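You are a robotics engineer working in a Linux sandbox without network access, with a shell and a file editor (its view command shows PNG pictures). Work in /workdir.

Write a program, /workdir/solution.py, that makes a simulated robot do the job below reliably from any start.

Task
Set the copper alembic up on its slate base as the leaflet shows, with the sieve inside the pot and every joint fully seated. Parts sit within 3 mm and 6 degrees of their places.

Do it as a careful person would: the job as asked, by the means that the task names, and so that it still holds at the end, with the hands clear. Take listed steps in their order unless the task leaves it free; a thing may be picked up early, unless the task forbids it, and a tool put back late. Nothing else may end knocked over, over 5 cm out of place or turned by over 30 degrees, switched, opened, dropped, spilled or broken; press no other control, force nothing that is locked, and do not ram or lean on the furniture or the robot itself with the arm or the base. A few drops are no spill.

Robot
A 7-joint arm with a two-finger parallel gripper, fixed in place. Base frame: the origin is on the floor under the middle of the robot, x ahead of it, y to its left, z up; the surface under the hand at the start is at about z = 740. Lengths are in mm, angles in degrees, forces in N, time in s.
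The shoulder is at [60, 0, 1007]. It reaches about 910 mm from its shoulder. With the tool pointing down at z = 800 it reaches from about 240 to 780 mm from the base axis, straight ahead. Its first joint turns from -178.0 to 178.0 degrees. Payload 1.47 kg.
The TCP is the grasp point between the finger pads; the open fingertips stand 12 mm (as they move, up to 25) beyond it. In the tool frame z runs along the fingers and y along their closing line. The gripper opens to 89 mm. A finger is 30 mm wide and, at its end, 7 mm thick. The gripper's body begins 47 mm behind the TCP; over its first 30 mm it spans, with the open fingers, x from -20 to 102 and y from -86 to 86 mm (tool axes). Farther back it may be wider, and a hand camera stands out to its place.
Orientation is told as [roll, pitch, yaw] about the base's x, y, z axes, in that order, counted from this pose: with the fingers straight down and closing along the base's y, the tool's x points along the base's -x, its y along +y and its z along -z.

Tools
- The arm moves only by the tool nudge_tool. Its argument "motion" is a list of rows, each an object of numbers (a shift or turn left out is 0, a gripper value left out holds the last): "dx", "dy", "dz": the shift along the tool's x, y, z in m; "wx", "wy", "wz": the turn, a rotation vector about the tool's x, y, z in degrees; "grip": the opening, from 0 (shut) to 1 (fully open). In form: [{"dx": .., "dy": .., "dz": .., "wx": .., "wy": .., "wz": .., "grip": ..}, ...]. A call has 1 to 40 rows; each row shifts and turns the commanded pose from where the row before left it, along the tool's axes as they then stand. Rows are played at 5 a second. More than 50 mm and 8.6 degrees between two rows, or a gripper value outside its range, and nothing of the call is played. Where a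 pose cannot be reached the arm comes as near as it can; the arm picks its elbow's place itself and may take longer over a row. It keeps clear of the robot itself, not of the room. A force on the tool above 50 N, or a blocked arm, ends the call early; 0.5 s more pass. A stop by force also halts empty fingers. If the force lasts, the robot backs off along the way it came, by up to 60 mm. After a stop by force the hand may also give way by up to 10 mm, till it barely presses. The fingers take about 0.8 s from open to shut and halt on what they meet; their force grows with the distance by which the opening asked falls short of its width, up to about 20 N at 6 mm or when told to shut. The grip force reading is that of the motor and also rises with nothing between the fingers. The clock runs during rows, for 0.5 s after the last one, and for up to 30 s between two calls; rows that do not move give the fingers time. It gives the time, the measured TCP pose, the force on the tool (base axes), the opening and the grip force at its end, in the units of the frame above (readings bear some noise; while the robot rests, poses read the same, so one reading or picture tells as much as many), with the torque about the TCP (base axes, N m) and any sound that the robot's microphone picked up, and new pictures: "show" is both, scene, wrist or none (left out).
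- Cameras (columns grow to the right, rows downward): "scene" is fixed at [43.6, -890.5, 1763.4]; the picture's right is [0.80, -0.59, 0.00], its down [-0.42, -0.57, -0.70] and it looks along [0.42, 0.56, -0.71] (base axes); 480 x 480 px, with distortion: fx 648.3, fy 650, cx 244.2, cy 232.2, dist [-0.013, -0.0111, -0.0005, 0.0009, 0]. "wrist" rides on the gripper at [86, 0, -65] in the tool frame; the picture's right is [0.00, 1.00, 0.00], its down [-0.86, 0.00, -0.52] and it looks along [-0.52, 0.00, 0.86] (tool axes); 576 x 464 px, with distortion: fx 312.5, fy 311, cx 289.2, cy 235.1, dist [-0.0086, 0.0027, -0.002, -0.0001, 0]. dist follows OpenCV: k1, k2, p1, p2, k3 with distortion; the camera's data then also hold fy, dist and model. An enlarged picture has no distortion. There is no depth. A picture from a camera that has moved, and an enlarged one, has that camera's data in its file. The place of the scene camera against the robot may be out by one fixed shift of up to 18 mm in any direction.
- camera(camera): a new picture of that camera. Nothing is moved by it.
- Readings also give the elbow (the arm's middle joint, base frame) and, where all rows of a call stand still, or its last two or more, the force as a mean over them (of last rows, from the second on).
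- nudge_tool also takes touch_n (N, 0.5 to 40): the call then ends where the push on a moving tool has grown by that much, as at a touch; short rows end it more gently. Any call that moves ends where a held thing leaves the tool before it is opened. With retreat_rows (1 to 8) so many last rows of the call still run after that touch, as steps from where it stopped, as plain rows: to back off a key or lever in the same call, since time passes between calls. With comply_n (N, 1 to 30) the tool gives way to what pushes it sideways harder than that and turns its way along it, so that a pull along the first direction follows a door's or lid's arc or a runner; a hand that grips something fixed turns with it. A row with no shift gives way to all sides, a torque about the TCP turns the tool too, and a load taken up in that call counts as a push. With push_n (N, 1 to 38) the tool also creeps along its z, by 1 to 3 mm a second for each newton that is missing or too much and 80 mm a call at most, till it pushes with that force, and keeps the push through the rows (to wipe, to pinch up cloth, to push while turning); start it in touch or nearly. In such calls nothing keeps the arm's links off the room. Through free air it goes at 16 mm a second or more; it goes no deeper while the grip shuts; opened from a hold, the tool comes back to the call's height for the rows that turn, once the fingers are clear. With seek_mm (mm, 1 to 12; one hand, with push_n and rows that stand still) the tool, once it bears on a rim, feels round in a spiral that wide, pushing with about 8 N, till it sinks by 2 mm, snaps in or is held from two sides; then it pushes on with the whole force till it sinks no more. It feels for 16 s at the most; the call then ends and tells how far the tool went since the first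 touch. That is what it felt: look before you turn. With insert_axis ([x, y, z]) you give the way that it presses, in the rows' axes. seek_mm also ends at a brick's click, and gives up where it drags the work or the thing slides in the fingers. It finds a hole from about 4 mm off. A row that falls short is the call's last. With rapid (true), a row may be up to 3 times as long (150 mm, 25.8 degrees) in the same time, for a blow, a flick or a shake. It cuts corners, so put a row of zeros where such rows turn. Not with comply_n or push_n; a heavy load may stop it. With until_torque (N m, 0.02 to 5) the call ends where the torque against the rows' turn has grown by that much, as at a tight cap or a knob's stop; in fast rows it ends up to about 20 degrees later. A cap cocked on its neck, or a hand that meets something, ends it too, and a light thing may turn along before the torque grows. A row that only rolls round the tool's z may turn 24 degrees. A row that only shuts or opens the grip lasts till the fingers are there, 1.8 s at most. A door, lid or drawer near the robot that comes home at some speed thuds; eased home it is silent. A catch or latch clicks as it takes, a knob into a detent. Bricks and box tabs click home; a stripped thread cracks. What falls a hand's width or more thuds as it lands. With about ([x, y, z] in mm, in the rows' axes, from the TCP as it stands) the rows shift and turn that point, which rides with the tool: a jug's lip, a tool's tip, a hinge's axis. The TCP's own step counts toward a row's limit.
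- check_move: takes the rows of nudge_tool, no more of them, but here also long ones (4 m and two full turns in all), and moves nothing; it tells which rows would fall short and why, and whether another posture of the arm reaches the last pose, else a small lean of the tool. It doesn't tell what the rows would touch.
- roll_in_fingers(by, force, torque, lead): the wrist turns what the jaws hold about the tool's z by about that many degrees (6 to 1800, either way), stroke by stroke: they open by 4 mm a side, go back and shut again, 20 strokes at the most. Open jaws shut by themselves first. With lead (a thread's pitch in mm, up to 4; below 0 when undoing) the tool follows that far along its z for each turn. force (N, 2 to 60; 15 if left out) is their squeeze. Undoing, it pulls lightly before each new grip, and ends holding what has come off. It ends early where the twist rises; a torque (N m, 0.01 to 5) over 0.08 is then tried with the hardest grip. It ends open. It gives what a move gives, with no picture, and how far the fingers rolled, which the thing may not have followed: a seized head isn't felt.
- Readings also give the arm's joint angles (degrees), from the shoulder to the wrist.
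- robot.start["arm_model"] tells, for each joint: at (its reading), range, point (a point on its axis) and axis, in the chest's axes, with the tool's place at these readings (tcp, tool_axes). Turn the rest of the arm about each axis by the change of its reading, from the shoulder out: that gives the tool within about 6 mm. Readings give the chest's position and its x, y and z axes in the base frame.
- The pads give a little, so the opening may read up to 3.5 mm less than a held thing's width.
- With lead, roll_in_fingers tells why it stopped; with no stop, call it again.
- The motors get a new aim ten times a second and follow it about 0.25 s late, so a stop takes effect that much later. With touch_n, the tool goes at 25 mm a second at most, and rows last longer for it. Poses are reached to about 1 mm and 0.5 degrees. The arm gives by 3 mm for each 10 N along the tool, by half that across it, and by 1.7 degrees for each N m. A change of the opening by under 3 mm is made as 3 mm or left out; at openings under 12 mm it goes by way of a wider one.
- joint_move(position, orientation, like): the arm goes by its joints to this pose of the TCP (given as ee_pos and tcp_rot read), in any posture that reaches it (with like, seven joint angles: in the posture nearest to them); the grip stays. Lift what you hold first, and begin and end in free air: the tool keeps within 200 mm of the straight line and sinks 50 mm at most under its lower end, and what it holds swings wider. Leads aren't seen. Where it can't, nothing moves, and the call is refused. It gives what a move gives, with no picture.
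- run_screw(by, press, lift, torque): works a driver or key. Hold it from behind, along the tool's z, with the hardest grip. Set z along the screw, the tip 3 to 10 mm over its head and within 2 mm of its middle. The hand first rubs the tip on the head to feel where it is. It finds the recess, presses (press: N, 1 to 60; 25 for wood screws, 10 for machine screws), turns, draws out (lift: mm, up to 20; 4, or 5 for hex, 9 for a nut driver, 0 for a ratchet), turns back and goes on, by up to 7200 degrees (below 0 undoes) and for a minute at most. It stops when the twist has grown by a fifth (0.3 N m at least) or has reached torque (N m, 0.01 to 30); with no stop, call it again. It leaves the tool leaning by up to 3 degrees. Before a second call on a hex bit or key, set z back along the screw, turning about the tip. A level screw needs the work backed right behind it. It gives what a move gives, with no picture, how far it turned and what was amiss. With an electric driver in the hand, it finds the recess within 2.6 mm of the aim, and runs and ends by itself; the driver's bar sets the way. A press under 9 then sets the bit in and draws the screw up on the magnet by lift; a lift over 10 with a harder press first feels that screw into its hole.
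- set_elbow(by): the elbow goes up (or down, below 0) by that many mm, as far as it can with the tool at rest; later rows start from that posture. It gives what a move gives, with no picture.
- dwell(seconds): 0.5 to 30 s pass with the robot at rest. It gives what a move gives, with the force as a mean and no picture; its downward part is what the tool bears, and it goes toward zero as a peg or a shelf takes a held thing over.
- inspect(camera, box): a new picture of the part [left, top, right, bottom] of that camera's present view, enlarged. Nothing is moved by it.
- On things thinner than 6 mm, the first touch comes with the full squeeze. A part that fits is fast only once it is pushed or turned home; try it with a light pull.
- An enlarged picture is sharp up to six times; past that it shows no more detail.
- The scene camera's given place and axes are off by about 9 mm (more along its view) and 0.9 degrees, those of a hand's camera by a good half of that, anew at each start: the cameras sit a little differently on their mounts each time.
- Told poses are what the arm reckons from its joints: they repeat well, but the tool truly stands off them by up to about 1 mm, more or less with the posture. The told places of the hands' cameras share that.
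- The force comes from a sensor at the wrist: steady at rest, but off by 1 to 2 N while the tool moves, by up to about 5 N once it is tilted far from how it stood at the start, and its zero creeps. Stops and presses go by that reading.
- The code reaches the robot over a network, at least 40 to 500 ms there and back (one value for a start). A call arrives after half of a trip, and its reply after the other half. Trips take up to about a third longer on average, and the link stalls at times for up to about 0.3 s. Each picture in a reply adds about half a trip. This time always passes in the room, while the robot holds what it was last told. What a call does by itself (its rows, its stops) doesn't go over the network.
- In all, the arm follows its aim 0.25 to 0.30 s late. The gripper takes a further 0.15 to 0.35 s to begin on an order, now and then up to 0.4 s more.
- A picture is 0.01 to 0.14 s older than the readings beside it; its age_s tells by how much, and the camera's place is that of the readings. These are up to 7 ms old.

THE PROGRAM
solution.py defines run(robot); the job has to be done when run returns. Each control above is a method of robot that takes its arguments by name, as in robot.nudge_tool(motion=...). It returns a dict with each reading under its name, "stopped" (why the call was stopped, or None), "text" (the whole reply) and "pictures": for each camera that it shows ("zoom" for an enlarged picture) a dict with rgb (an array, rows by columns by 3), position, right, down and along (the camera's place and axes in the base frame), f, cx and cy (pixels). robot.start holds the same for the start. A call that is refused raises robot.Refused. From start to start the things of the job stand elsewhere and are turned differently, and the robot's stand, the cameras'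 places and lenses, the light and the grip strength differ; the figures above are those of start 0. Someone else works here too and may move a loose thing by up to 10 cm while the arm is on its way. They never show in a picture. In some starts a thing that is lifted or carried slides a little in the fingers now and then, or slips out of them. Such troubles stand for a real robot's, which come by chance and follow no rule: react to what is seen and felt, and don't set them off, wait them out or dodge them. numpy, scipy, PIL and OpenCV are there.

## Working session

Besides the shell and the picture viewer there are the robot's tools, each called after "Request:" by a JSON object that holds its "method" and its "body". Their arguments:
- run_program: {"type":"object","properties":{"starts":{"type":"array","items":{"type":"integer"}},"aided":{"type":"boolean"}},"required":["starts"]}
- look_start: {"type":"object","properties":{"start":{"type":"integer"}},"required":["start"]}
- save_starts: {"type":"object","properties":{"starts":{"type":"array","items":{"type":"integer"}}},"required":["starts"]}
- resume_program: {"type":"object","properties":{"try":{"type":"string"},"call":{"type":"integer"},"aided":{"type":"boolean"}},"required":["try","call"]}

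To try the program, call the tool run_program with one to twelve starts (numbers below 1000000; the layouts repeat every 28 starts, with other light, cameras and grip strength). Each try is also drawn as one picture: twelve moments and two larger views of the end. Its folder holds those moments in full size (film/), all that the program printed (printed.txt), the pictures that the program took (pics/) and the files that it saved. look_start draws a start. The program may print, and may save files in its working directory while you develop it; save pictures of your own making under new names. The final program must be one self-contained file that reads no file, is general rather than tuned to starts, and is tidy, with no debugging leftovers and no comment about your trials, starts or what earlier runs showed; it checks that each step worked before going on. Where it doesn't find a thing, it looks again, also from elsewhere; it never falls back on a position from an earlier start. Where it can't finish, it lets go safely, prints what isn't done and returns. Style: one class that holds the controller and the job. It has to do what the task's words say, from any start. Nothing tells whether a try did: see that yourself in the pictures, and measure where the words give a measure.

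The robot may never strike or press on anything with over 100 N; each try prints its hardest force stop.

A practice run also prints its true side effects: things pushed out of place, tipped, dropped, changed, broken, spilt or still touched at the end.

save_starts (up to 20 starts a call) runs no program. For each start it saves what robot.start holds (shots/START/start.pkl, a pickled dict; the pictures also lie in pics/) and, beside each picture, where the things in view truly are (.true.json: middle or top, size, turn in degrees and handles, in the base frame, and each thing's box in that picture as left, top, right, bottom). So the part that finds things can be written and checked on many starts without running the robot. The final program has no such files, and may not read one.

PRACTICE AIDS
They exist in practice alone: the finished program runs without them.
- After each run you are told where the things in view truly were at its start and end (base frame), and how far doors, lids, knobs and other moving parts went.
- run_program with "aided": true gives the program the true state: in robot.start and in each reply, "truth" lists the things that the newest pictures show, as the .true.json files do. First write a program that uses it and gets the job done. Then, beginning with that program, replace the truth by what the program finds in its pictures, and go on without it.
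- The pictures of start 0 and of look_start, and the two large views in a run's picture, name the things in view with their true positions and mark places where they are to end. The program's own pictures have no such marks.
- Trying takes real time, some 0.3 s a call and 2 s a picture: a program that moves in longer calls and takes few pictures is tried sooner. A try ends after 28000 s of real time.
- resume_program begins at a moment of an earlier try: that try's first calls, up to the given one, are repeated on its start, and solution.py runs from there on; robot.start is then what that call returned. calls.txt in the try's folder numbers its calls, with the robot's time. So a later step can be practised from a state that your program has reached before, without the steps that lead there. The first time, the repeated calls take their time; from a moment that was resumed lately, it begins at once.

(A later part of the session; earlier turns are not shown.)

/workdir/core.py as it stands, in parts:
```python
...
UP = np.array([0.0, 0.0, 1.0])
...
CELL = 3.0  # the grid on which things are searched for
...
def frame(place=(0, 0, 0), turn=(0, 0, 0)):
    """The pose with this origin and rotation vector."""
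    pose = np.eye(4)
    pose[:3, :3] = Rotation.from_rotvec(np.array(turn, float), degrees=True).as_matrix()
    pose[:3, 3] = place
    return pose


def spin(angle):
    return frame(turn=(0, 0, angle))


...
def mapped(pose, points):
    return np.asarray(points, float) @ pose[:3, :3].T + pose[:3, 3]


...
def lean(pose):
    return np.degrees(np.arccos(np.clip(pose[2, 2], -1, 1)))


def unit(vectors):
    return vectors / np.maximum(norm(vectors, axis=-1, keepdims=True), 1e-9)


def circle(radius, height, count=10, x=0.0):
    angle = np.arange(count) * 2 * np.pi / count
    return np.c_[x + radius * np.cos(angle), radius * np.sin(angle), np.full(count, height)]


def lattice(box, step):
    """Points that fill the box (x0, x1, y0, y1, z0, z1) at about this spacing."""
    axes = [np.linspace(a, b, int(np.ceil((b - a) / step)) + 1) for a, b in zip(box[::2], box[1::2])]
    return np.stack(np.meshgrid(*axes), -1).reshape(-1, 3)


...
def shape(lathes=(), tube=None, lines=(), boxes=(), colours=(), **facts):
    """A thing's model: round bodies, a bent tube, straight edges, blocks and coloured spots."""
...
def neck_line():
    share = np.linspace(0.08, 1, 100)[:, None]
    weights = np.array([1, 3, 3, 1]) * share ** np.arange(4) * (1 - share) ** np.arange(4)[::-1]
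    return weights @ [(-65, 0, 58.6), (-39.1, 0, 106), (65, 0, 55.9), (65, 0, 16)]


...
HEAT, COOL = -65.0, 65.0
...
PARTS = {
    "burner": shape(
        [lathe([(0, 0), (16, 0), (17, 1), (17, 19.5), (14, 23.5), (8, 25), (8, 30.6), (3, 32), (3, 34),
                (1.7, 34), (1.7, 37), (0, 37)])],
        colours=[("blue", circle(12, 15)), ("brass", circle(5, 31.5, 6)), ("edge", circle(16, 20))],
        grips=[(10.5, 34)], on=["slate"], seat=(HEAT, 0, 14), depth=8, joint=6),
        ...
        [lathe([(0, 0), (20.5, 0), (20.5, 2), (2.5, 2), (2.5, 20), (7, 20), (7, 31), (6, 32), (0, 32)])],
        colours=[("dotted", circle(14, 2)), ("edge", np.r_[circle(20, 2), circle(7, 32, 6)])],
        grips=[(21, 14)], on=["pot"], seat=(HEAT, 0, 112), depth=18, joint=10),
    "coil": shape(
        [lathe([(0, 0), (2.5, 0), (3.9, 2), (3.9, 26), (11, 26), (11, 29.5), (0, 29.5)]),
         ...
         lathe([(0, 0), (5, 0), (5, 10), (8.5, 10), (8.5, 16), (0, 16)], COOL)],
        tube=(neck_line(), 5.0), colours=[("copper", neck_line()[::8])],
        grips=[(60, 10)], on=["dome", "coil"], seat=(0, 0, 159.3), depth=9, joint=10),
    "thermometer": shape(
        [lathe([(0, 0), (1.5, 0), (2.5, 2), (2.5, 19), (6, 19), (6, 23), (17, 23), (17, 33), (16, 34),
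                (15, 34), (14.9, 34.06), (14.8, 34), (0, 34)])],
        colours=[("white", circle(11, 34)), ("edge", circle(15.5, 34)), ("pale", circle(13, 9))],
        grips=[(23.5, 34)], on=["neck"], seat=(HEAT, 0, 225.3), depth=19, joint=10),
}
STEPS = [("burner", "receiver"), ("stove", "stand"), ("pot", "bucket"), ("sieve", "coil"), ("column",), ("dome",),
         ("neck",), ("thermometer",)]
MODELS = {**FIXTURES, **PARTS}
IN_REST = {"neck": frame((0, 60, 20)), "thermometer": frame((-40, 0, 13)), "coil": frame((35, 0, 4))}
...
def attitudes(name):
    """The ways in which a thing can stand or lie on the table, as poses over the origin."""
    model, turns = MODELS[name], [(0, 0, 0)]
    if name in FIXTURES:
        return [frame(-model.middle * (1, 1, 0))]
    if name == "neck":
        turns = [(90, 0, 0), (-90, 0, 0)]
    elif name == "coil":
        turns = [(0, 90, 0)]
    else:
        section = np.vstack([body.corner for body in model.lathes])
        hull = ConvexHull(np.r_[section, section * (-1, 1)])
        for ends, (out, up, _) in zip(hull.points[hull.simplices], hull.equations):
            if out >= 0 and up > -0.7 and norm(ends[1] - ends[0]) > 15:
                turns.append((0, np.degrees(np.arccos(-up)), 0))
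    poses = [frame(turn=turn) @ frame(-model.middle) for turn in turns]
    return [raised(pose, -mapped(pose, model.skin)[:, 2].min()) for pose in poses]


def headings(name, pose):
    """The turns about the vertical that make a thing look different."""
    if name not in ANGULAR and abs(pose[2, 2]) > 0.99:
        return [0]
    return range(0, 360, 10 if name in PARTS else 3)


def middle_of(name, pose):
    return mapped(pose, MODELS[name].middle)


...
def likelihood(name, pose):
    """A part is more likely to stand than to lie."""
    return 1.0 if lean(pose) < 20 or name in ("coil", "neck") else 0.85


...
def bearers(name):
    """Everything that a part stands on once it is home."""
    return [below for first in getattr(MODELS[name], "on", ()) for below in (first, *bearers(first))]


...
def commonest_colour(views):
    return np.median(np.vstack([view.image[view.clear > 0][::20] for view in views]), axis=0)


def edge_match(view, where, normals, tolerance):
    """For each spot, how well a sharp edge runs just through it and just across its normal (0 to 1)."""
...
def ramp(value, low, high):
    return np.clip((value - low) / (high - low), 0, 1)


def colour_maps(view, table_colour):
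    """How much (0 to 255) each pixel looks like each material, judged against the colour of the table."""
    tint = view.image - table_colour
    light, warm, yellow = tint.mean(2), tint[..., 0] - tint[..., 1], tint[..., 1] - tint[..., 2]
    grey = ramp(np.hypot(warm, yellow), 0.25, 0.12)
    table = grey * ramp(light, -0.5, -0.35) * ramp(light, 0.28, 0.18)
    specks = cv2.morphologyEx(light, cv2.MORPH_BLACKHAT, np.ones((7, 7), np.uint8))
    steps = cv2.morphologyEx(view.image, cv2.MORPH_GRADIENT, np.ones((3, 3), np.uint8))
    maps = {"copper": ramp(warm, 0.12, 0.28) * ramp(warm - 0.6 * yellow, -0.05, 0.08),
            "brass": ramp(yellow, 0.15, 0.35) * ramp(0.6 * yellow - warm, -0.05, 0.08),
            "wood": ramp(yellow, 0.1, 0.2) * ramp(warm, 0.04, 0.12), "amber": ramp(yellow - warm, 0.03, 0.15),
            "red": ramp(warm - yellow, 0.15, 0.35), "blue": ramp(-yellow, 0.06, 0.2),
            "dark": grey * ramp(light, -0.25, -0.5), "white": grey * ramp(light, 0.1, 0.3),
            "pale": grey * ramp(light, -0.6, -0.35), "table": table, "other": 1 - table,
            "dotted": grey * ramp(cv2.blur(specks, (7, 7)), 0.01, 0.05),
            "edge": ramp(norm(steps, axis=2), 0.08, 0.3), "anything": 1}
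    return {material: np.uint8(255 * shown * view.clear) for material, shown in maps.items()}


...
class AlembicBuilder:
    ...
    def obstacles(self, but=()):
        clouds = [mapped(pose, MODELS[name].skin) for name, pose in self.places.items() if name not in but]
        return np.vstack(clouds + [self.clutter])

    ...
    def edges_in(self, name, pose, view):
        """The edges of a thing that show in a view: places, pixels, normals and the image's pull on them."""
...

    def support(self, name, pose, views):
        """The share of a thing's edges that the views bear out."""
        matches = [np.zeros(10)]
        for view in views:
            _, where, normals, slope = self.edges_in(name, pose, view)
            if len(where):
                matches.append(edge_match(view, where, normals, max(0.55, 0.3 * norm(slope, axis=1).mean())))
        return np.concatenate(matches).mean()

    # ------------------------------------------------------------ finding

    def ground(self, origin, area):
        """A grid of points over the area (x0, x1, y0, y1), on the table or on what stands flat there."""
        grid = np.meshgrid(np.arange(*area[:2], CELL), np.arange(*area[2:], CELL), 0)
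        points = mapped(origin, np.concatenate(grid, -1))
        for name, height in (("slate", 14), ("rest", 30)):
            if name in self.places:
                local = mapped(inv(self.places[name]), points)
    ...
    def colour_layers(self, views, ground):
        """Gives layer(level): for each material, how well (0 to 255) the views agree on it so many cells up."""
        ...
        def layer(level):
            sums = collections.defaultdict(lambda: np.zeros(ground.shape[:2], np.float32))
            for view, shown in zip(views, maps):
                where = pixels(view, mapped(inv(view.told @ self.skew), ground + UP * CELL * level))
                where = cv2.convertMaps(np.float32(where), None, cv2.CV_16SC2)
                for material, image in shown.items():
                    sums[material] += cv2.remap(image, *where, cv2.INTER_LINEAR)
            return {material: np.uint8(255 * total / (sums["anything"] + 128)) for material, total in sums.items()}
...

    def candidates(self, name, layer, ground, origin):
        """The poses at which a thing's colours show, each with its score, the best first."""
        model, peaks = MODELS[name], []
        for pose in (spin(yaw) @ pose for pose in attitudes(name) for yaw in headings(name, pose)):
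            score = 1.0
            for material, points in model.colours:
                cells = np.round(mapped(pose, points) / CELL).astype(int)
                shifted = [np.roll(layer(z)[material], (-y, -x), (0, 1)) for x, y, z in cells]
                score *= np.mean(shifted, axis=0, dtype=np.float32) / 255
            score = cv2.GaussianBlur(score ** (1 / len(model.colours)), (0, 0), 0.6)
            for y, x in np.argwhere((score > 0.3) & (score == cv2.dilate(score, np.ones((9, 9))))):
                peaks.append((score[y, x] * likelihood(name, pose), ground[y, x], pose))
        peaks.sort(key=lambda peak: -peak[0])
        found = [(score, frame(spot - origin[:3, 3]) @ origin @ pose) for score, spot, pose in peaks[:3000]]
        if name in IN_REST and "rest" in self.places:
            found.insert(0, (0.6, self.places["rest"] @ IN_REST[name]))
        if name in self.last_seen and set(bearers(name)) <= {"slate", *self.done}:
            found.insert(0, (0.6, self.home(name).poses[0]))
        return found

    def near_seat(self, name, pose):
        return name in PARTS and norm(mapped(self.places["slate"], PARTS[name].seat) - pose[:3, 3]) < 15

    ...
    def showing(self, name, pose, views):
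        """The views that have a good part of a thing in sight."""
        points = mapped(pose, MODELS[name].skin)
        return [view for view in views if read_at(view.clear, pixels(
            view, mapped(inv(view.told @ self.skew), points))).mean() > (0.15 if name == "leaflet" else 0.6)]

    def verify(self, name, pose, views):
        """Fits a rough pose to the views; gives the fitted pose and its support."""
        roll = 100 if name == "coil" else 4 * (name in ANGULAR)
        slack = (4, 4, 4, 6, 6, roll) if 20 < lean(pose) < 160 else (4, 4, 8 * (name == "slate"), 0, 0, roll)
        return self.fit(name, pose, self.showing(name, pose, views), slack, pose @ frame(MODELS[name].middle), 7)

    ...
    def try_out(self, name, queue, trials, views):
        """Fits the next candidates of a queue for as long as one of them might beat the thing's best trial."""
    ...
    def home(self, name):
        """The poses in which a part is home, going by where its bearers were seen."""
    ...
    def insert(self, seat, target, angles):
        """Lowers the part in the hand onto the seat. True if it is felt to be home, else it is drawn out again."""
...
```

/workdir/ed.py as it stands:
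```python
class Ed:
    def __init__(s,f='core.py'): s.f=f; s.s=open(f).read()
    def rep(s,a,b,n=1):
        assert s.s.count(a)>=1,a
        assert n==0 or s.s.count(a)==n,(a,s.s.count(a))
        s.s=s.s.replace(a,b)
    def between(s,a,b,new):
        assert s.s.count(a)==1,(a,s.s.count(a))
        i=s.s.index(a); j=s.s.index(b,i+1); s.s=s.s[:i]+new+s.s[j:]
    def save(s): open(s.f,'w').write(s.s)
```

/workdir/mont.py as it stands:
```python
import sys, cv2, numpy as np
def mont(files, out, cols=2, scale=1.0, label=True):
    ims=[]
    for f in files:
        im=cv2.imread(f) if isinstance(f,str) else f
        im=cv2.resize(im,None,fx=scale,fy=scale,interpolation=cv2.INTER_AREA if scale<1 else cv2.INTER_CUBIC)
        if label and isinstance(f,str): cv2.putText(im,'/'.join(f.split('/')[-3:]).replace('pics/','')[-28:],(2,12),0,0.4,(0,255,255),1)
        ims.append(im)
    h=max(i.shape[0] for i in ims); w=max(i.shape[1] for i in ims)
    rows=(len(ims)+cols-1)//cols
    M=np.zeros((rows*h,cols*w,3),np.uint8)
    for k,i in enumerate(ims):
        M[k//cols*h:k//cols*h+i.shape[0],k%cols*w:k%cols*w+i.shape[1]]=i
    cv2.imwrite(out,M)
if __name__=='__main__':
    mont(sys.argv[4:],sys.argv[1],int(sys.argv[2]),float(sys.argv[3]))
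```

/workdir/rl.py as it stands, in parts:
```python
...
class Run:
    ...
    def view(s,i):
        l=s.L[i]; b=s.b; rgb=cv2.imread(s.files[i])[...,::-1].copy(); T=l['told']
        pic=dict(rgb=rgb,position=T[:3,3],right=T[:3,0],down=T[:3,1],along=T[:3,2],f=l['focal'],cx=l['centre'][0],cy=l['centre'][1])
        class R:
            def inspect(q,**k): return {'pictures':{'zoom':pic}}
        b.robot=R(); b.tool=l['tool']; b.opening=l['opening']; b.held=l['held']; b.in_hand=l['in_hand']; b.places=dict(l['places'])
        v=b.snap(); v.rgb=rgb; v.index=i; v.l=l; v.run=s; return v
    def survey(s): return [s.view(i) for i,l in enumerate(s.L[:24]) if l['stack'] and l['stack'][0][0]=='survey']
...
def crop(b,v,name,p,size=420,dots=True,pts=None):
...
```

```bash
cd /workdir; grep -H -E "DROP|NOTE|Error|left the tool" runs/016_*/dbg.txt | grep -v "NOTE moved" | cut -c10-210; grep -c "> survey" runs/016_*/dbg.txt
cat > tmp/dv.py <<'EOF'
import sys,re,glob,cv2,numpy as np
sys.path.insert(0,'/workdir')
from rl import *
ims=[]
for d in sorted(glob.glob('runs/'+sys.argv[1]+'_*')):
    r=Run(d)
    for l in open(d+'/dbg.txt'):
        m=re.match(r'DROP (\w+) .*view (\d+)',l)
        if m and m[1]==sys.argv[2]:
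            i=int(m[2]); best=None
            for k in range(i,max(i-30,0),-1):
                L=r.L[k]
                if L['held']: break
                t=L['truth'].get(m[1])
                if t:
                    c=mapped(inv(L['told']@r.b.skew),t['centre']); px=L['centre']+L['focal']*c[:2]/c[2]
                    s=L['focal']/c[2]
                    if 40<px[0]<536 and 40<px[1]<380 and (best is None or s>best[0]): best=(s,k,t)
            if best:
                v=r.view(best[1]); R=95 if m[1]=='neck' else 45
                ims.append(crop(r.b,v,m[1],frame(best[2]['centre']),size=400,dots=False,pts=lattice((-R,R,-R,R,0,0),R)*0.8))
mont(ims,'tmp/m.png',3); print(len(ims))
EOF
python3 tmp/dv.py 016 neck
```

```text
start19/dbg.txt:DROP thermometer h45 side33 true [80.1, 76.4, 11.0] tilt 55 in rest frame [-170.3, 82.8, 11.0] view 33 found ([-0.4, 0.0, 0.3], 56)
start19/dbg.txt:DROP neck h45 side38 true [172.0, 48.0, 51.0] tilt 28 in rest frame [-78.7, 53.5, 51.0] view 55 found None
start19/dbg.txt:DROP sieve h45 side39 true [125.9, -74.3, 13.0] tilt 115 in rest frame [-126.1, -68.3, 13.0] view 97 found None
start19/dbg.txt:DROP receiver h36 side0 true [333.1, -75.2, 20.0] tilt 0 in rest frame [81.1, -71.4, 20.0] view 143 found ([-0.2, 0.0, 0.0], 0)
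start19/dbg.txt:   STOP 547 nudge_tool stopped in row 3: the held thing left the tool; the commanded pose is now the measured one F [0.5, -0.7, 1.0] w 0.0
start19/dbg.txt:     found sieve m0.24 x0.14 e300 lean117 NOTE wrong
start19/dbg.txt:        NOTE review gone ['sieve'] view 175
start19/dbg.txt:DROP burner h25 side0 true [-277.0, 67.5, 18.0] tilt 0 in rest frame [-527.5, 77.7, 18.0] view 182 found ([-0.8, -0.4, -1.0], 0)
start21/dbg.txt:DROP thermometer h45 side32 true [249.0, 115.0, 17.0] tilt 0 in rest frame [0.2, 119.9, 17.0] view 32 found ([-0.0, -0.9, 0.0], 0)
start21/dbg.txt:DROP neck h45 side29 true [172.5, 47.2, 51.0] tilt 28 in rest frame [-77.1, 53.1, 51.0] view 54 found None
start21/dbg.txt:DROP sieve h45 side0 true [-34.6, 188.0, 16.0] tilt 0 in rest frame [-282.4, 196.6, 16.0] view 82 found ([0.5, -0.6, 0.0], 0)
start21/dbg.txt:DROP receiver h37 side0 true [16.2, -99.1, 20.0] tilt 0 in rest frame [-235.3, -91.2, 20.0] view 106 found ([0.2, -0.7, 0.0], 0)
start21/dbg.txt:DROP burner h45 side6 true [-318.9, -26.8, 18.0] tilt 0 in rest frame [-569.5, -14.6, 18.0] view 136 found ([0.5, -0.8, -1.0], 0)
start22/dbg.txt:       found thermometer m0.30 x0.14 e86 lean83 NOTE wrong
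start22/dbg.txt:DROP thermometer h44 side0 true [108.0, 121.4, 17.0] tilt 90 in rest frame [-141.1, 127.4, 17.0] view 53 found ([-1.4, 85.5, -2.9], 83)
start22/dbg.txt:DROP neck h26 side0 true [250.1, 54.1, 63.0] tilt 0 in rest frame [0.4, 58.9, 63.0] view 63 found ([0.2, 0.5, 1.3], 0)
start22/dbg.txt:      NOTE review gone ['thermometer'] view 71
start22/dbg.txt:     found thermometer m0.26 x0.16 e94 lean72 NOTE wrong
start22/dbg.txt:DROP sieve h34 side0 true [-46.9, 91.1, 16.0] tilt 0 in rest frame [-296.2, 98.4, 16.0] view 75 found ([0.8, -0.2, 0.0], 0)
start22/dbg.txt:DROP receiver h42 side0 true [331.3, -72.5, 20.0] tilt 0 in rest frame [80.6, -68.4, 20.0] view 85 found ([-0.8, 1.3, 0.0], 0)
start22/dbg.txt:   STOP 343 nudge_tool stopped in row 3: the held thing left the tool; the commanded pose is now the measured one F [-0.5, -0.2, -0.9] w 0.0
start22/dbg.txt:DROP burner h21 side0 true [-419.6, -4.1, 18.0] tilt 0 in rest frame [-669.7, 6.3, 18.0] view 95 found ([0.4, 0.5, -1.0], 0)
start24/dbg.txt:     found thermometer m0.22 x0.09 e224 lean86 NOTE wrong
start24/dbg.txt:DROP thermometer h24 side0 true [237.8, -65.7, 17.0] tilt 90 in rest frame [-13.7, -60.7, 17.0] view 33 found ([216.9, 56.6, -3.3], 86)
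start24/dbg.txt:      NOTE review gone ['thermometer'] view 41
start24/dbg.txt:     found thermometer m0.19 x0.04 e30 lean64 NOTE wrong
start24/dbg.txt:        NOTE review gone ['thermometer'] view 57
start24/dbg.txt:       found thermometer m0.23 x0.18 e215 lean87 NOTE wrong
start24/dbg.txt:DROP neck h45 side31 true [181.5, 49.0, 56.0] tilt 48 in rest frame [-69.1, 54.5, 56.0] view 59 found None
start24/dbg.txt:DROP sieve h31 side0 true [-81.1, -122.5, 16.0] tilt 0 in rest frame [-333.2, -114.6, 16.0] view 93 found ([-0.7, -0.7, 0.0], 0)
start24/dbg.txt:      NOTE review gone ['thermometer'] view 101
start24/dbg.txt:     found thermometer m0.21 x0.20 e110 lean64 NOTE wrong
start24/dbg.txt:        NOTE review gone ['thermometer'] view 121
start24/dbg.txt:       found thermometer m0.36 x0.23 e291 lean88 NOTE wrong
start24/dbg.txt:DROP receiver h41 side0 true [307.8, -82.0, 20.0] tilt 0 in rest frame [56.1, -77.7, 20.0] view 123 found ([-0.8, 0.0, 0.0], 0)
start24/dbg.txt:      NOTE review gone ['thermometer'] view 131
start24/dbg.txt:     found thermometer m0.22 x0.16 e375 lean84 NOTE wrong
start24/dbg.txt:        NOTE review gone ['thermometer'] view 159
start24/dbg.txt:       found thermometer m0.23 x0.20 e216 lean87 NOTE wrong
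start24/dbg.txt:DROP burner h43 side0 true [-244.4, -90.4, 18.0] tilt 0 in rest frame [-496.2, -81.1, 18.0] view 161 found ([-0.6, -0.5, -1.0], 0)
start25/dbg.txt:       found thermometer m0.36 x0.21 e106 lean88 NOTE wrong
start25/dbg.txt:DROP thermometer h23 side0 true [125.6, 126.9, 17.0] tilt 90 in rest frame [-123.2, 133.4, 17.0] view 53 found ([38.5, 98.3, -7.6], 88)
start25/dbg.txt:      NOTE review gone ['thermometer'] view 61
start25/dbg.txt:     found thermometer m0.37 x0.12 e103 lean87 NOTE wrong
start25/dbg.txt:DROP neck h41 side0 true [249.3, 52.7, 69.0] tilt 5 in rest frame [-0.4, 57.6, 69.0] view 65 found ([0.4, -0.1, 1.0], 5)
start25/dbg.txt:      NOTE review gone ['thermometer'] view 73
start25/dbg.txt:     found thermometer m0.20 x0.04 e313 lean76 NOTE wrong
start25/dbg.txt:DROP sieve h45 side27 true [-1.0, 82.3, 16.0] tilt 0 in rest frame [-250.3, 90.4, 16.0] view 79 found ([0.9, -0.6, 0.0], 0)
start25/dbg.txt:DROP receiver h19 side0 true [260.6, -56.2, 20.0] tilt 0 in rest frame [9.6, -51.5, 20.0] view 89 found ([0.1, -0.3, 0.0], 0)
start25/dbg.txt:      NOTE review gone ['thermometer'] view 97
start25/dbg.txt:     found thermometer m0.23 x0.14 e308 lean81 NOTE wrong
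start25/dbg.txt:DROP burner h38 side0 true [-176.4, 88.0, 18.0] tilt 0 in rest frame [-425.6, 98.3, 18.0] view 101 found ([-0.0, 0.1, -1.0], 0)
start6/dbg.txt:DROP thermometer h39 side0 true [149.3, 114.5, 17.0] tilt 0 in rest frame [-99.6, 120.4, 17.0] view 34 found ([-0.6, 0.1, 0.0], 0)
start6/dbg.txt:DROP neck h29 side0 true [249.7, 55.1, 71.0] tilt 2 in rest frame [0.1, 59.9, 71.0] view 44 found ([-0.1, -0.0, 1.2], 2)
start6/dbg.txt:DROP sieve h45 side49 true [-58.6, 76.3, 16.0] tilt 0 in rest frame [-307.9, 84.5, 16.0] view 54 found ([-0.2, -0.6, 0.0], 0)
start6/dbg.txt:DROP burner h41 side0 true [-162.5, 26.1, 18.0] tilt 0 in rest frame [-412.4, 35.5, 18.0] view 72 found ([0.1, -0.5, -1.0], 0)
runs/016_start19/dbg.txt:5
runs/016_start21/dbg.txt:5
runs/016_start22/dbg.txt:2
runs/016_start24/dbg.txt:5
runs/016_start25/dbg.txt:2
runs/016_start6/dbg.txt:1
6
```

View /workdir/tmp/m.png

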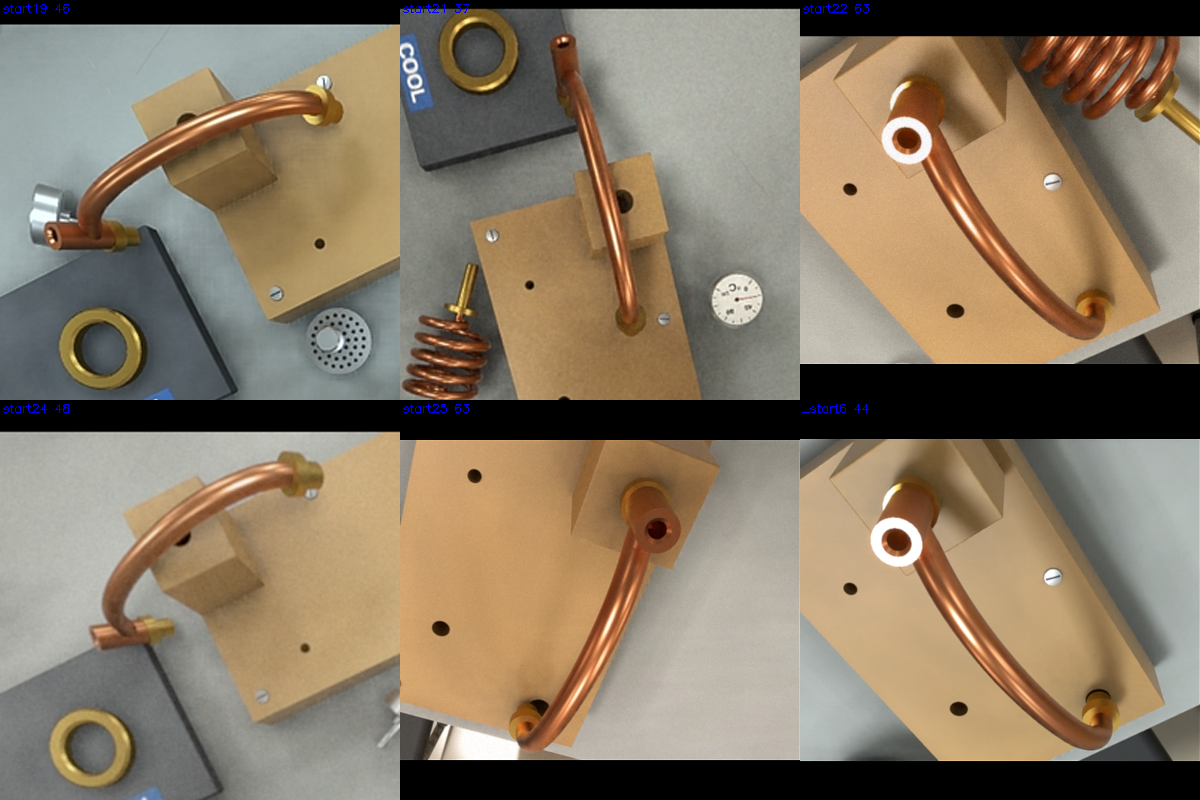

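```bash
cd /workdir && cat > tmp/dv2.py <<'EOF'
import sys,re,glob,cv2,numpy as np
sys.path.insert(0,'/workdir')
from rl import *
ims=[]
def best_view(r,name,lo,hi):
    best=None
    for k in range(lo,hi+1):
        L=r.L[k]; t=L['truth'].get(name)
        if t and not L['held']:
            c=mapped(inv(L['told']@r.b.skew),t['centre']); px=L['centre']+L['focal']*c[:2]/c[2]; s=L['focal']/c[2]
            if 40<px[0]<536 and 40<px[1]<380 and (best is None or s>best[0]): best=(s,k,t)
    v=r.view(best[1]); return crop(r.b,v,name,frame(best[2]['centre']),size=300,dots=False,pts=lattice((-36,36,-36,36,0,0),36))
for d,n,lo,hi in (('19','thermometer',28,33),('22','thermometer',28,53),('24','thermometer',28,33),('25','thermometer',28,53),('19','sieve',66,97)):
    ims.append(best_view(Run('runs/016_start'+d),n,lo,hi))
for d,n,i in (('22','thermometer',54),('22','thermometer',76),('24','thermometer',34),('24','thermometer',124),('25','thermometer',54),('25','thermometer',80),('19','sieve',168)):
    r=Run('runs/016_start'+d); p=r.L[i]['places'].get(n)
    if p is None: print('none',d,i); continue
    best=None
    for k in range(max(i-20,0),i):
        L=r.L[k]
        if L['stack'] and L['stack'][-1][0]=='settle_doubt':
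            c=mapped(inv(L['told']@r.b.skew),middle_of(n,p)); px=L['centre']+L['focal']*c[:2]/c[2]
            e=norm(px-(288,232))
            if best is None or e<best[0]: best=(e,k)
    v=r.view(best[1]); ims.append(crop(r.b,v,n,p,size=300)); print(d,i,np.round(mapped(inv(r.end['slate']),middle_of(n,p))))
mont(ims,'tmp/m.png',6)
EOF
python3 tmp/dv2.py
```

```text
22 54 [ 47. 181.  14.]
22 76 [ 40. 186.   5.]
24 34 [351. 128.  14.]
24 124 [108. 195.  10.]
25 54 [ 83. 224.   9.]
25 80 [-181.  192.   17.]
19 168 [ 10. 202.  -2.]
```

View /workdir/tmp/m.png

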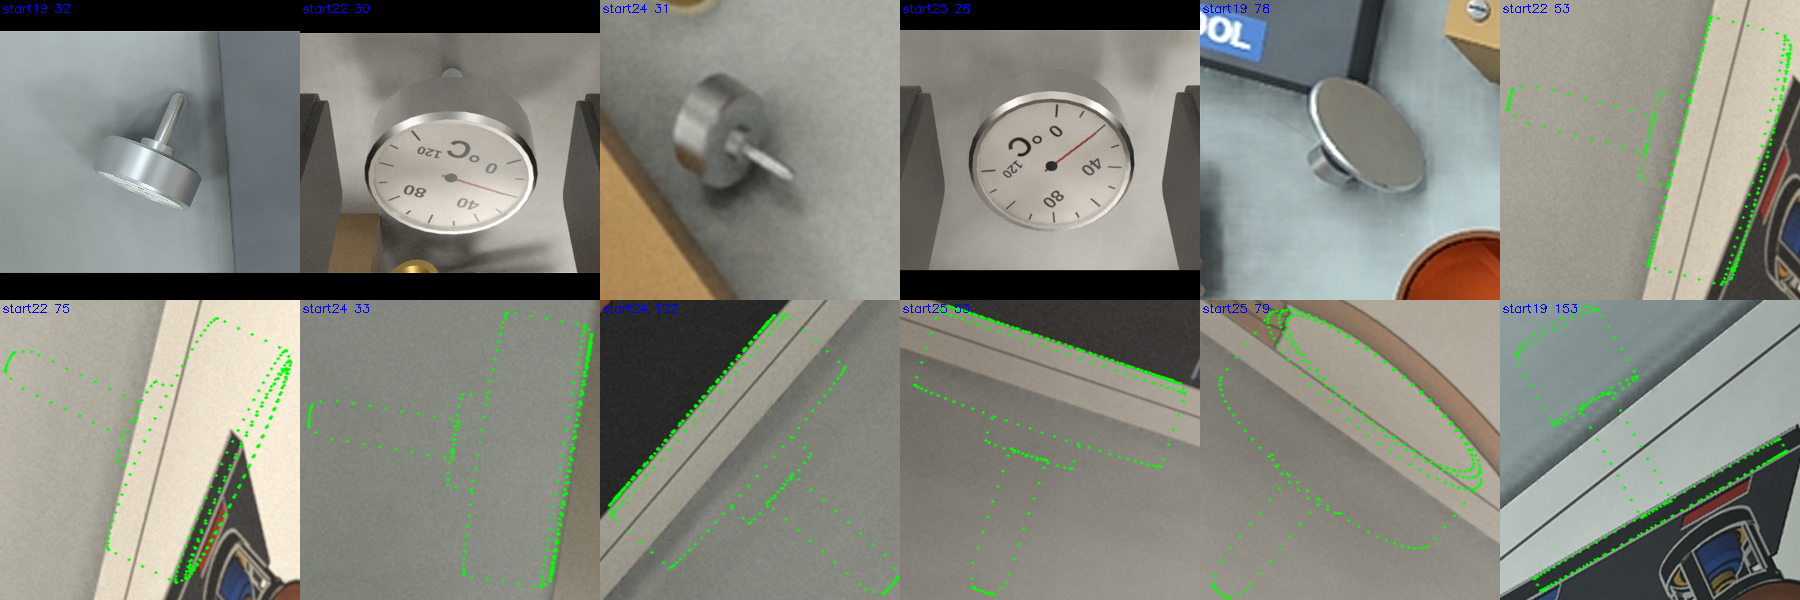

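```bash
cd /workdir && cat > tmp/dv3.py <<'EOF'
import sys
sys.path.insert(0,'/workdir')
from rl import *
ims=[]
for d in ('19','21','24'):
    r=Run('runs/016_start'+d)
    idx=[i for i,l in enumerate(r.L) if ('recover','neck') in l['stack'] and l['stack'][-1][0]=='look_again'][:4]; print(d,idx)
    r.b.table_colour=commonest_colour(r.survey()[:4])
    for i in idx[:2]:
        v=r.view(i); m=colour_maps(v,r.b.table_colour)
        ims+= [cv2.resize(v.rgb[...,::-1],(400,322)),cv2.resize(np.dstack([0*m['wood'],m['brass'],m['copper']]),(400,322))]
mont(ims,'tmp/m.png',4)
EOF
python3 tmp/dv3.py
```

```text
19 [38, 39, 40, 41]
21 [37, 38, 39, 40]
24 [38, 39, 40, 41]
```

View /workdir/tmp/m.png

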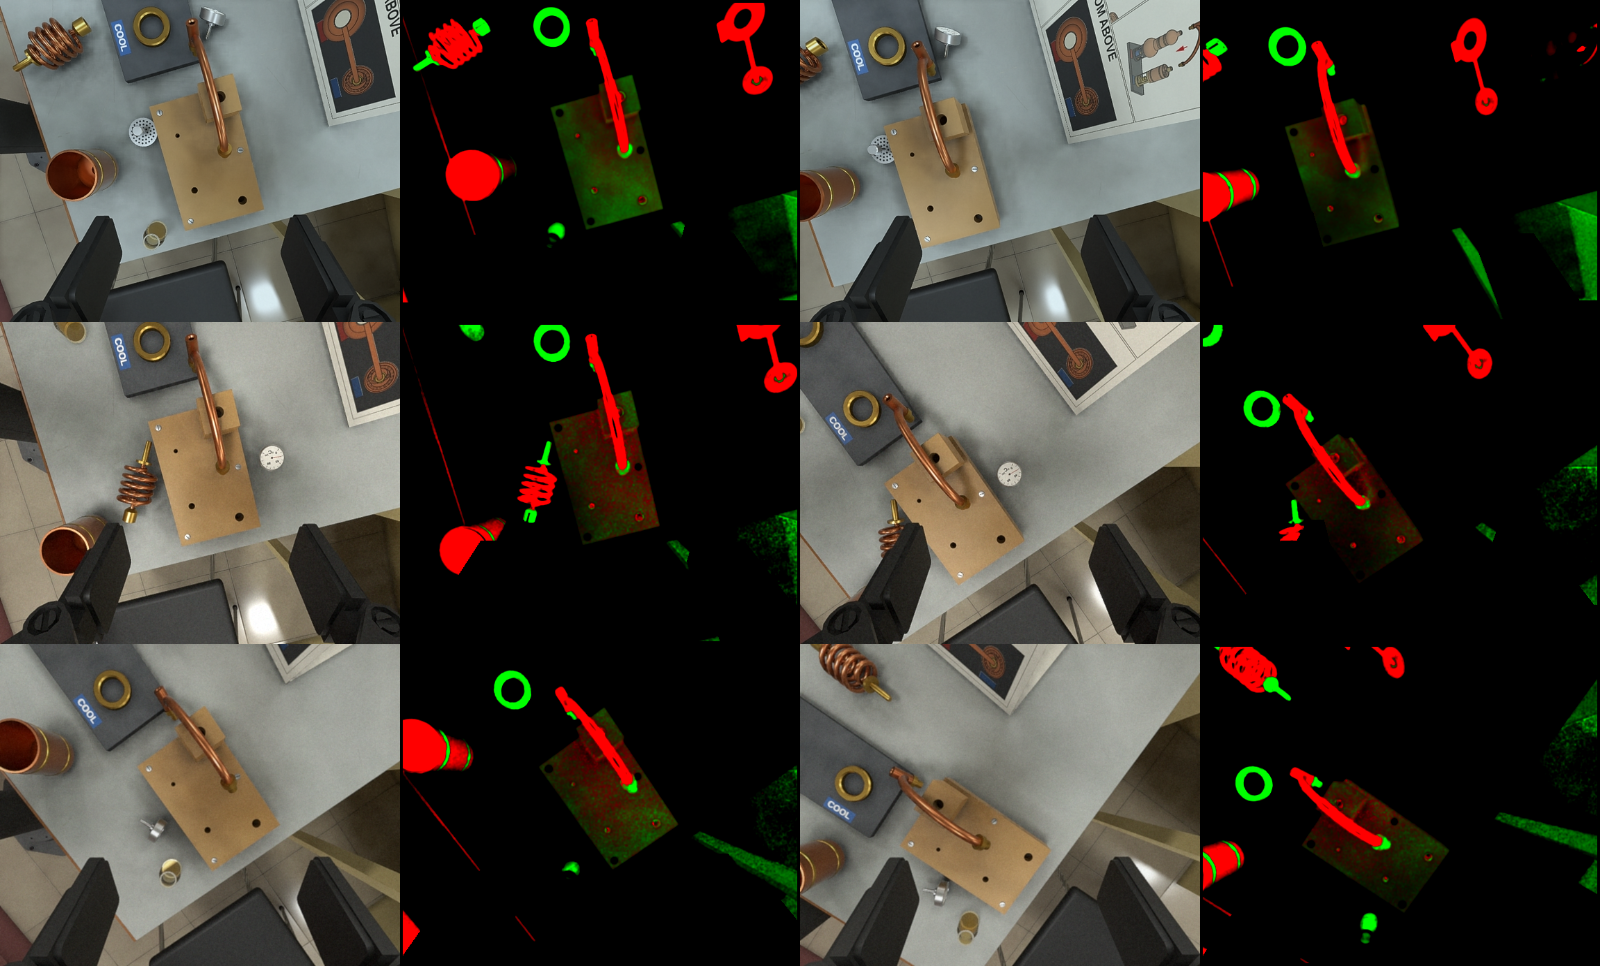

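```bash
cd /workdir && cp core.py tmp/core_v4.py && python3 - <<'EOF'
from ed import Ed
e=Ed()
e.between('    def support(self, name, pose, views):','    # ------------------------------------------------------------ finding','''    def support(self, name, pose, views):
        """The share of a thing's edges that the views bear out; it is low if they do so in one direction only."""
        matches, slopes = [np.zeros(10)], [circle(0.6, 0)]
        for view in views:
            _, where, normals, slope = self.edges_in(name, pose, view)
            if len(where):
                matches.append(edge_match(view, where, normals, max(0.55, 0.3 * norm(slope, axis=1).mean())))
                slopes.append(unit(slope))
        matches, weights = np.concatenate(matches), (np.vstack(slopes) @ circle(1, 0, 24).T) ** 2
        return min(matches.mean(), 1.5 * (matches @ weights / weights.sum(0)).min())

''')
e.rep('''    if name == "neck":
        turns = [(90, 0, 0), (-90, 0, 0)]
    elif name == "coil":''','''    if name == "coil":''')
e.rep('''norm(ends[1] - ends[0]) > 15:''','''norm(ends[1] - ends[0]) > (9 if name == "thermometer" else 15):''')
e.rep('''        tube=(neck_line(), 5.0), colours=[("copper", neck_line()[::8])],
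''','''        tube=(neck_line(), 5.0),
        colours=[("copper", neck_line()[::8]), ("copper", lattice((HEAT, HEAT, 0, 0, 64, 82), 9)),
                 ("brass", np.array([(HEAT, 0, 46), (HEAT, 0, 55), (COOL, 0, 4), (COOL, 0, 13)]))],
''')
e.between('    def candidates(self, name, layer, ground, origin):','    def near_seat(','''    def resting(self, name, layer, ground, origin):
        """The poses on the ground at which a thing's colours show, each with its score."""
        model, peaks = MODELS[name], []
        for pose in (spin(yaw) @ pose for pose in attitudes(name) for yaw in headings(name, pose)):
            score, colours = 1.0, model.colours if lean(pose) < 20 else getattr(model, "fallen", model.colours)
            for material, points in colours:
                cells = np.round(mapped(pose, points) / CELL).astype(int)
                shifted = [np.roll(layer(z)[material], (-y, -x), (0, 1)) for x, y, z in cells]
                score *= np.mean(shifted, axis=0, dtype=np.float32) / 255
            score = cv2.GaussianBlur(score ** (1 / len(colours)), (0, 0), 0.6)
            for y, x in np.argwhere((score > 0.3) & (score == cv2.dilate(score, np.ones((9, 9))))):
                peaks.append((score[y, x] * likelihood(name, pose), ground[y, x], pose))
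        peaks.sort(key=lambda peak: -peak[0])
        return [(score, frame(spot - origin[:3, 3]) @ origin @ pose) for score, spot, pose in peaks[:3000]]

    def tumbled(self, name, layer, ground, origin):
        """The poses of any attitude at which a part's colours show: random ones, bettered step by step."""
        model = PARTS[name]
        corner = frame((ground[0, 0] - origin[:3, 3]) * (1, 1, 0)) @ origin
        floor = ground[..., 2] - corner[2, 3]
        space = ground[:, :, None] + UP * CELL * np.arange(40)[:, None]
        volumes = [np.stack([layer(level)[material] for level in range(40)], -1) for material, _ in model.colours]
        filled = np.argwhere(volumes[0] > 150)
        known = cKDTree(self.obstacles(but=["slate", "rest"])).query(space[tuple(filled.T)])[0] < 14
        volumes[0][tuple(filled[known].T)] = 0
        seeds = mapped(inv(corner), space[tuple(filled[~known].T)])
        if not len(seeds):
            return []

        def scores(turns, places):
            total = 0
            for volume, (_, points) in zip(volumes, model.colours):
                spots = (points - model.middle) @ turns.as_matrix().transpose(0, 2, 1) + places[:, None]
                x, y = (np.clip(np.round(spots[..., k] / CELL), 0, floor.shape[1 - k] - 1).astype(int) for k in (0, 1))
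                level = np.round((spots[..., 2] - floor[y, x]) / CELL).astype(int)
                total += (volume[y, x, level % 40] * (level % 40 == level)).sum(1)
            return total / 255 / sum(len(points) for _, points in model.colours)

        turns = Rotation.random(60000, self.random)
        places = self.random.choice(seeds, 60000) - turns.apply(
            self.random.choice(model.colours[0][1], 60000) - model.middle)
        keep = np.argsort(-scores(turns, places))[:500]
        for stride in np.geomspace(10, 1, 16):
            parents = np.repeat(keep, 30)
            steps = self.random.normal(0, stride, (len(parents), 6)) * self.random.random((len(parents), 1))
            steps[::30] = 0
            turns = turns[parents] * Rotation.from_rotvec(steps[:, 3:] * (4, 1.5, 1.5), degrees=True)
            places = places[parents] + steps[:, :3]
            merit = scores(turns, places)
            keep = merit.reshape(-1, 30).argmax(1) + np.arange(0, len(parents), 30)
        return [(merit[k], corner @ frame(places[k], turns[k].as_rotvec(degrees=True)) @ frame(-model.middle))
                for k in keep[np.argsort(-merit[keep])] if merit[k] > 0.4]

    def candidates(self, name, layer, ground, origin):
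        """The poses at which a thing may be, each with a score; those to be tried first come first."""
        found = (self.tumbled if name == "neck" else self.resting)(name, layer, ground, origin)
        if name in IN_REST and "rest" in self.places and not (name == "neck" and name in self.last_seen):
            found.insert(0, (0.6, self.places["rest"] @ IN_REST[name]))
        if name in self.last_seen and set(bearers(name)) <= {"slate", *self.done}:
            found.insert(0, (0.6, self.home(name).poses[0]))
        return found

''')
e.rep('''        slack = (4, 4, 4, 6, 6, roll) if 20 < lean(pose) < 160 else''','''        slack = (4, 4, 4, 6, 6, roll) if 0.1 < lean(pose) < 179.9 else''')
e.rep('''        colours=[("dotted", circle(14, 2)), ("edge", np.r_[circle(20, 2), circle(7, 32, 6)])],
''','''        colours=[("dotted", circle(14, 2)), ("edge", np.r_[circle(20, 2), circle(7, 32, 6)])],
        fallen=[("pale", circle(12, 0)), ("edge", circle(20, 1, 16)), ("edge", circle(7, 26, 4))],
''')
e.rep('''        colours=[("white", circle(11, 34)), ("edge", circle(15.5, 34)), ("pale", circle(13, 9))],
''','''        colours=[("white", circle(11, 34)), ("edge", circle(15.5, 34)), ("pale", circle(13, 9))],
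        fallen=[("pale", circle(11, 28)), ("edge", np.r_[circle(17, 23), circle(17, 34)]),
                ("edge", lattice((0, 0, 0, 0, 2, 20), 4)), ("smooth", circle(13, 5))],
''')
e.rep('''            "dotted": grey * ramp(cv2.blur(specks, (7, 7)), 0.01, 0.05),
            "edge": ramp(norm(steps, axis=2), 0.08, 0.3), "anything": 1}''','''            "dotted": grey * ramp(cv2.blur(specks, (7, 7)), 0.01, 0.05),
            "edge": edge, "smooth": 1 - edge, "anything": 1}''')
e.rep('''    steps = cv2.morphologyEx(view.image, cv2.MORPH_GRADIENT, np.ones((3, 3), np.uint8))
''','''    edge = ramp(norm(cv2.morphologyEx(view.image, cv2.MORPH_GRADIENT, np.ones((3, 3), np.uint8)), axis=2), 0.08, 0.3)
''')
e.save()
EOF
cat > t30.py <<'EOF'
"""offline: after each test drop, rank of the true pose among the candidates and trials"""
import sys,re,time
from rl import *
ims=[]
for d in sys.argv[2:]:
    r=Run('runs/'+d); b=r.b; b.table_colour=commonest_colour(r.survey()[:4])
    for l in open(r.d+'/dbg.txt'):
        m=re.match(r'DROP (\w+) .*tilt (\d+).*view (\d+)',l)
        if not m or m[1] not in sys.argv[1].split(','): continue
        n=m[1]; last=int(m[3]); i=last
        while ('recover',n) in r.L[i-1]['stack']: i-=1
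        idx=[k for k in range(i,last+1) if r.L[k]['stack'][-1][0]=='look_again'][:4]
        V=[r.view(k) for k in idx]; b.held=None
        t=[L['truth'][n] for L in r.L[idx[0]:last+1] if n in L['truth']][-1]
        b.last_seen={n:0}; sl=b.places['slate']; x,y,_=mapped(inv(sl),r.L[i-1]['tool'][:3,3])
        t0=time.time(); g=b.ground(sl,(x-240,x+240,y-240,y+240)); C=b.candidates(n,b.colour_layers(V,g),g,sl); t1=time.time()
        err=lambda p:norm(mapped(p,(0,0,PARTS[n].height/2))-t['centre'])
        trials=[]
        for up in (True,False): b.try_out(n,[(c,p) for c,p in C if (lean(p)<20)==up],trials,V)
        trials.sort(key=lambda t:-t.merit)
        good=[(k,round(float(c),2),round(lean(p))) for k,(c,p) in enumerate(C) if err(p)<8 and abs(lean(p)-t['tilt'])<15][:1]
        print(d,n,'tilt',t['tilt'],f'{t1-t0:.0f}+{time.time()-t1:.0f}s top {C[0][0]:.2f} first good',good,' trials',' '.join(f'[c{q.colour:.2f} m{q.merit:.2f} e{err(q.pose):.0f} l{lean(q.pose):.0f}]' for q in trials[:3]))
        if trials: ims.append(crop(b,(b.showing(n,trials[0].pose,V) or V)[0],n,trials[0].pose,size=300))
mont(ims,'tmp/m.png',6)
EOF
OMP_NUM_THREADS=1 python3 t30.py neck,thermometer,sieve 016_start{19,21,22,24,25,6}
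```

```text
016_start19 thermometer tilt 55 0+2s top 0.60 first good [(13, 0.54, 56)]  trials [c0.54 m0.30 e1 l56] [c0.55 m0.16 e8 l81] [c0.54 m0.14 e15 l45]
016_start19 neck tilt 28 1+2s top 0.79 first good [(0, 0.79, 31)]  trials [c0.72 m0.42 e1 l28] [c0.70 m0.41 e1 l28] [c0.70 m0.40 e1 l28]
016_start19 sieve tilt 115 0+2s top 0.56 first good [(54, 0.46, 115)]  trials [c0.46 m0.18 e4 l123] [c0.52 m0.12 e95 l0] [c0.53 m0.09 e107 l114]
016_start21 thermometer tilt 0 0+1s top 0.60 first good [(1, 0.78, 0)]  trials [c0.78 m0.44 e1 l0] [c0.60 m0.03 e130 l0]
016_start21 neck tilt 28 1+2s top 0.78 first good [(0, 0.78, 37)]  trials [c0.78 m0.44 e0 l29] [c0.74 m0.42 e0 l28] [c0.71 m0.12 e1 l12]
016_start21 sieve tilt 0 0+2s top 0.49 first good []  trials [c0.42 m0.13 e3 l0] [c0.49 m0.09 e215 l0] [c0.46 m0.08 e190 l0]
016_start22 thermometer tilt 90 0+2s top 0.60 first good [(1, 0.56, 90)]  trials [c0.56 m0.20 e1 l92] [c0.49 m0.10 e229 l57] [c0.51 m0.09 e6 l57]
016_start22 neck tilt 0 1+2s top 0.78 first good [(0, 0.78, 14)]  trials [c0.78 m0.41 e1 l0] [c0.67 m0.14 e21 l20] [c0.66 m0.14 e11 l23]
016_start22 sieve tilt 0 0+3s top 0.64 first good [(2, 0.54, 0)]  trials [c0.54 m0.23 e1 l0] [c0.64 m0.17 e92 l0] [c0.57 m0.16 e141 l0]
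016_start24 thermometer tilt 90 0+3s top 0.60 first good [(1, 0.58, 90)]  trials [c0.58 m0.21 e1 l89] [c0.54 m0.13 e8 l67] [c0.52 m0.11 e20 l93]
016_start24 neck tilt 48 1+7s top 0.80 first good [(0, 0.8, 46)]  trials [c0.80 m0.38 e1 l48] [c0.73 m0.35 e1 l49] [c0.76 m0.17 e7 l12]
016_start24 sieve tilt 0 0+2s top 0.55 first good []  trials [c0.55 m0.15 e194 l0] [c0.42 m0.08 e125 l0] [c0.36 m0.08 e169 l0]
016_start25 thermometer tilt 90 0+3s top 0.60 first good [(1, 0.54, 90)]  trials [c0.54 m0.19 e0 l88] [c0.52 m0.12 e6 l63] [c0.53 m0.10 e20 l106]
016_start25 neck tilt 5 1+1s top 0.77 first good [(1, 0.76, 13)]  trials [c0.77 m0.43 e1 l5] [c0.74 m0.42 e1 l5] [c0.70 m0.17 e4 l36]
016_start25 sieve tilt 0 0+2s top 0.61 first good [(2, 0.58, 0)]  trials [c0.58 m0.29 e0 l0] [c0.61 m0.16 e103 l0] [c0.54 m0.13 e102 l0]
016_start6 thermometer tilt 0 0+0s top 0.60 first good [(1, 0.75, 0)]  trials [c0.75 m0.45 e1 l0] [c0.60 m0.01 e139 l0]
016_start6 neck tilt 2 1+1s top 0.75 first good [(0, 0.75, 4)]  trials [c0.75 m0.43 e1 l2]
016_start6 sieve tilt 0 0+1s top 0.61 first good [(6, 0.56, 0)]  trials [c0.56 m0.32 e1 l0] [c0.58 m0.18 e12 l125] [c0.60 m0.14 e73 l0]
```

```bash
cd /workdir && cat > tmp/dv4.py <<'EOF'
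import sys,re
sys.path.insert(0,'/workdir')
from rl import *
ims=[]; n='sieve'
for d in ('21','24','19'):
    r=Run('runs/016_start'+d); b=r.b; b.table_colour=commonest_colour(r.survey()[:4])
    idx=[i for i,l in enumerate(r.L) if ('recover',n) in l['stack'] and l['stack'][-1][0]=='look_again'][:4]
    t=[L['truth'][n] for L in r.L[idx[0]:idx[0]+25] if n in L['truth']][-1]; print(d,idx,t['centre'],[r.L[i]['truth'].get(n,{}).get('centre') for i in idx])
    for i in idx:
        v=r.view(i); P=lattice((-36,36,-36,36,0,0),36)
        ims.append(crop(b,v,n,frame(t['centre']),size=200,dots=False,pts=P))
        m=colour_maps(v,b.table_colour); v.rgb=np.dstack([m['dotted'],m['edge'],0*m['edge']])
        ims.append(crop(b,v,n,frame(t['centre']),size=200,dots=False,pts=P))
mont(ims,'tmp/m.png',8)
EOF
python3 tmp/dv4.py
```

```text
21 [59, 60, 61, 62] [568.0, 489.0, 756.0] [[568.0, 489.0, 756.0], [568.0, 489.0, 756.0], [568.0, 489.0, 756.0], [568.0, 489.0, 756.0]]
24 [64, 65, 66, 67] [350.0, 338.0, 756.0] [[350.0, 338.0, 756.0], [350.0, 338.0, 756.0], [350.0, 338.0, 756.0], [350.0, 338.0, 756.0]]
19 [60, 61, 62, 63] [425.0, 261.0, 753.0] [[425.0, 261.0, 753.0], [425.0, 261.0, 753.0], [425.0, 261.0, 753.0], [425.0, 261.0, 753.0]]
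```

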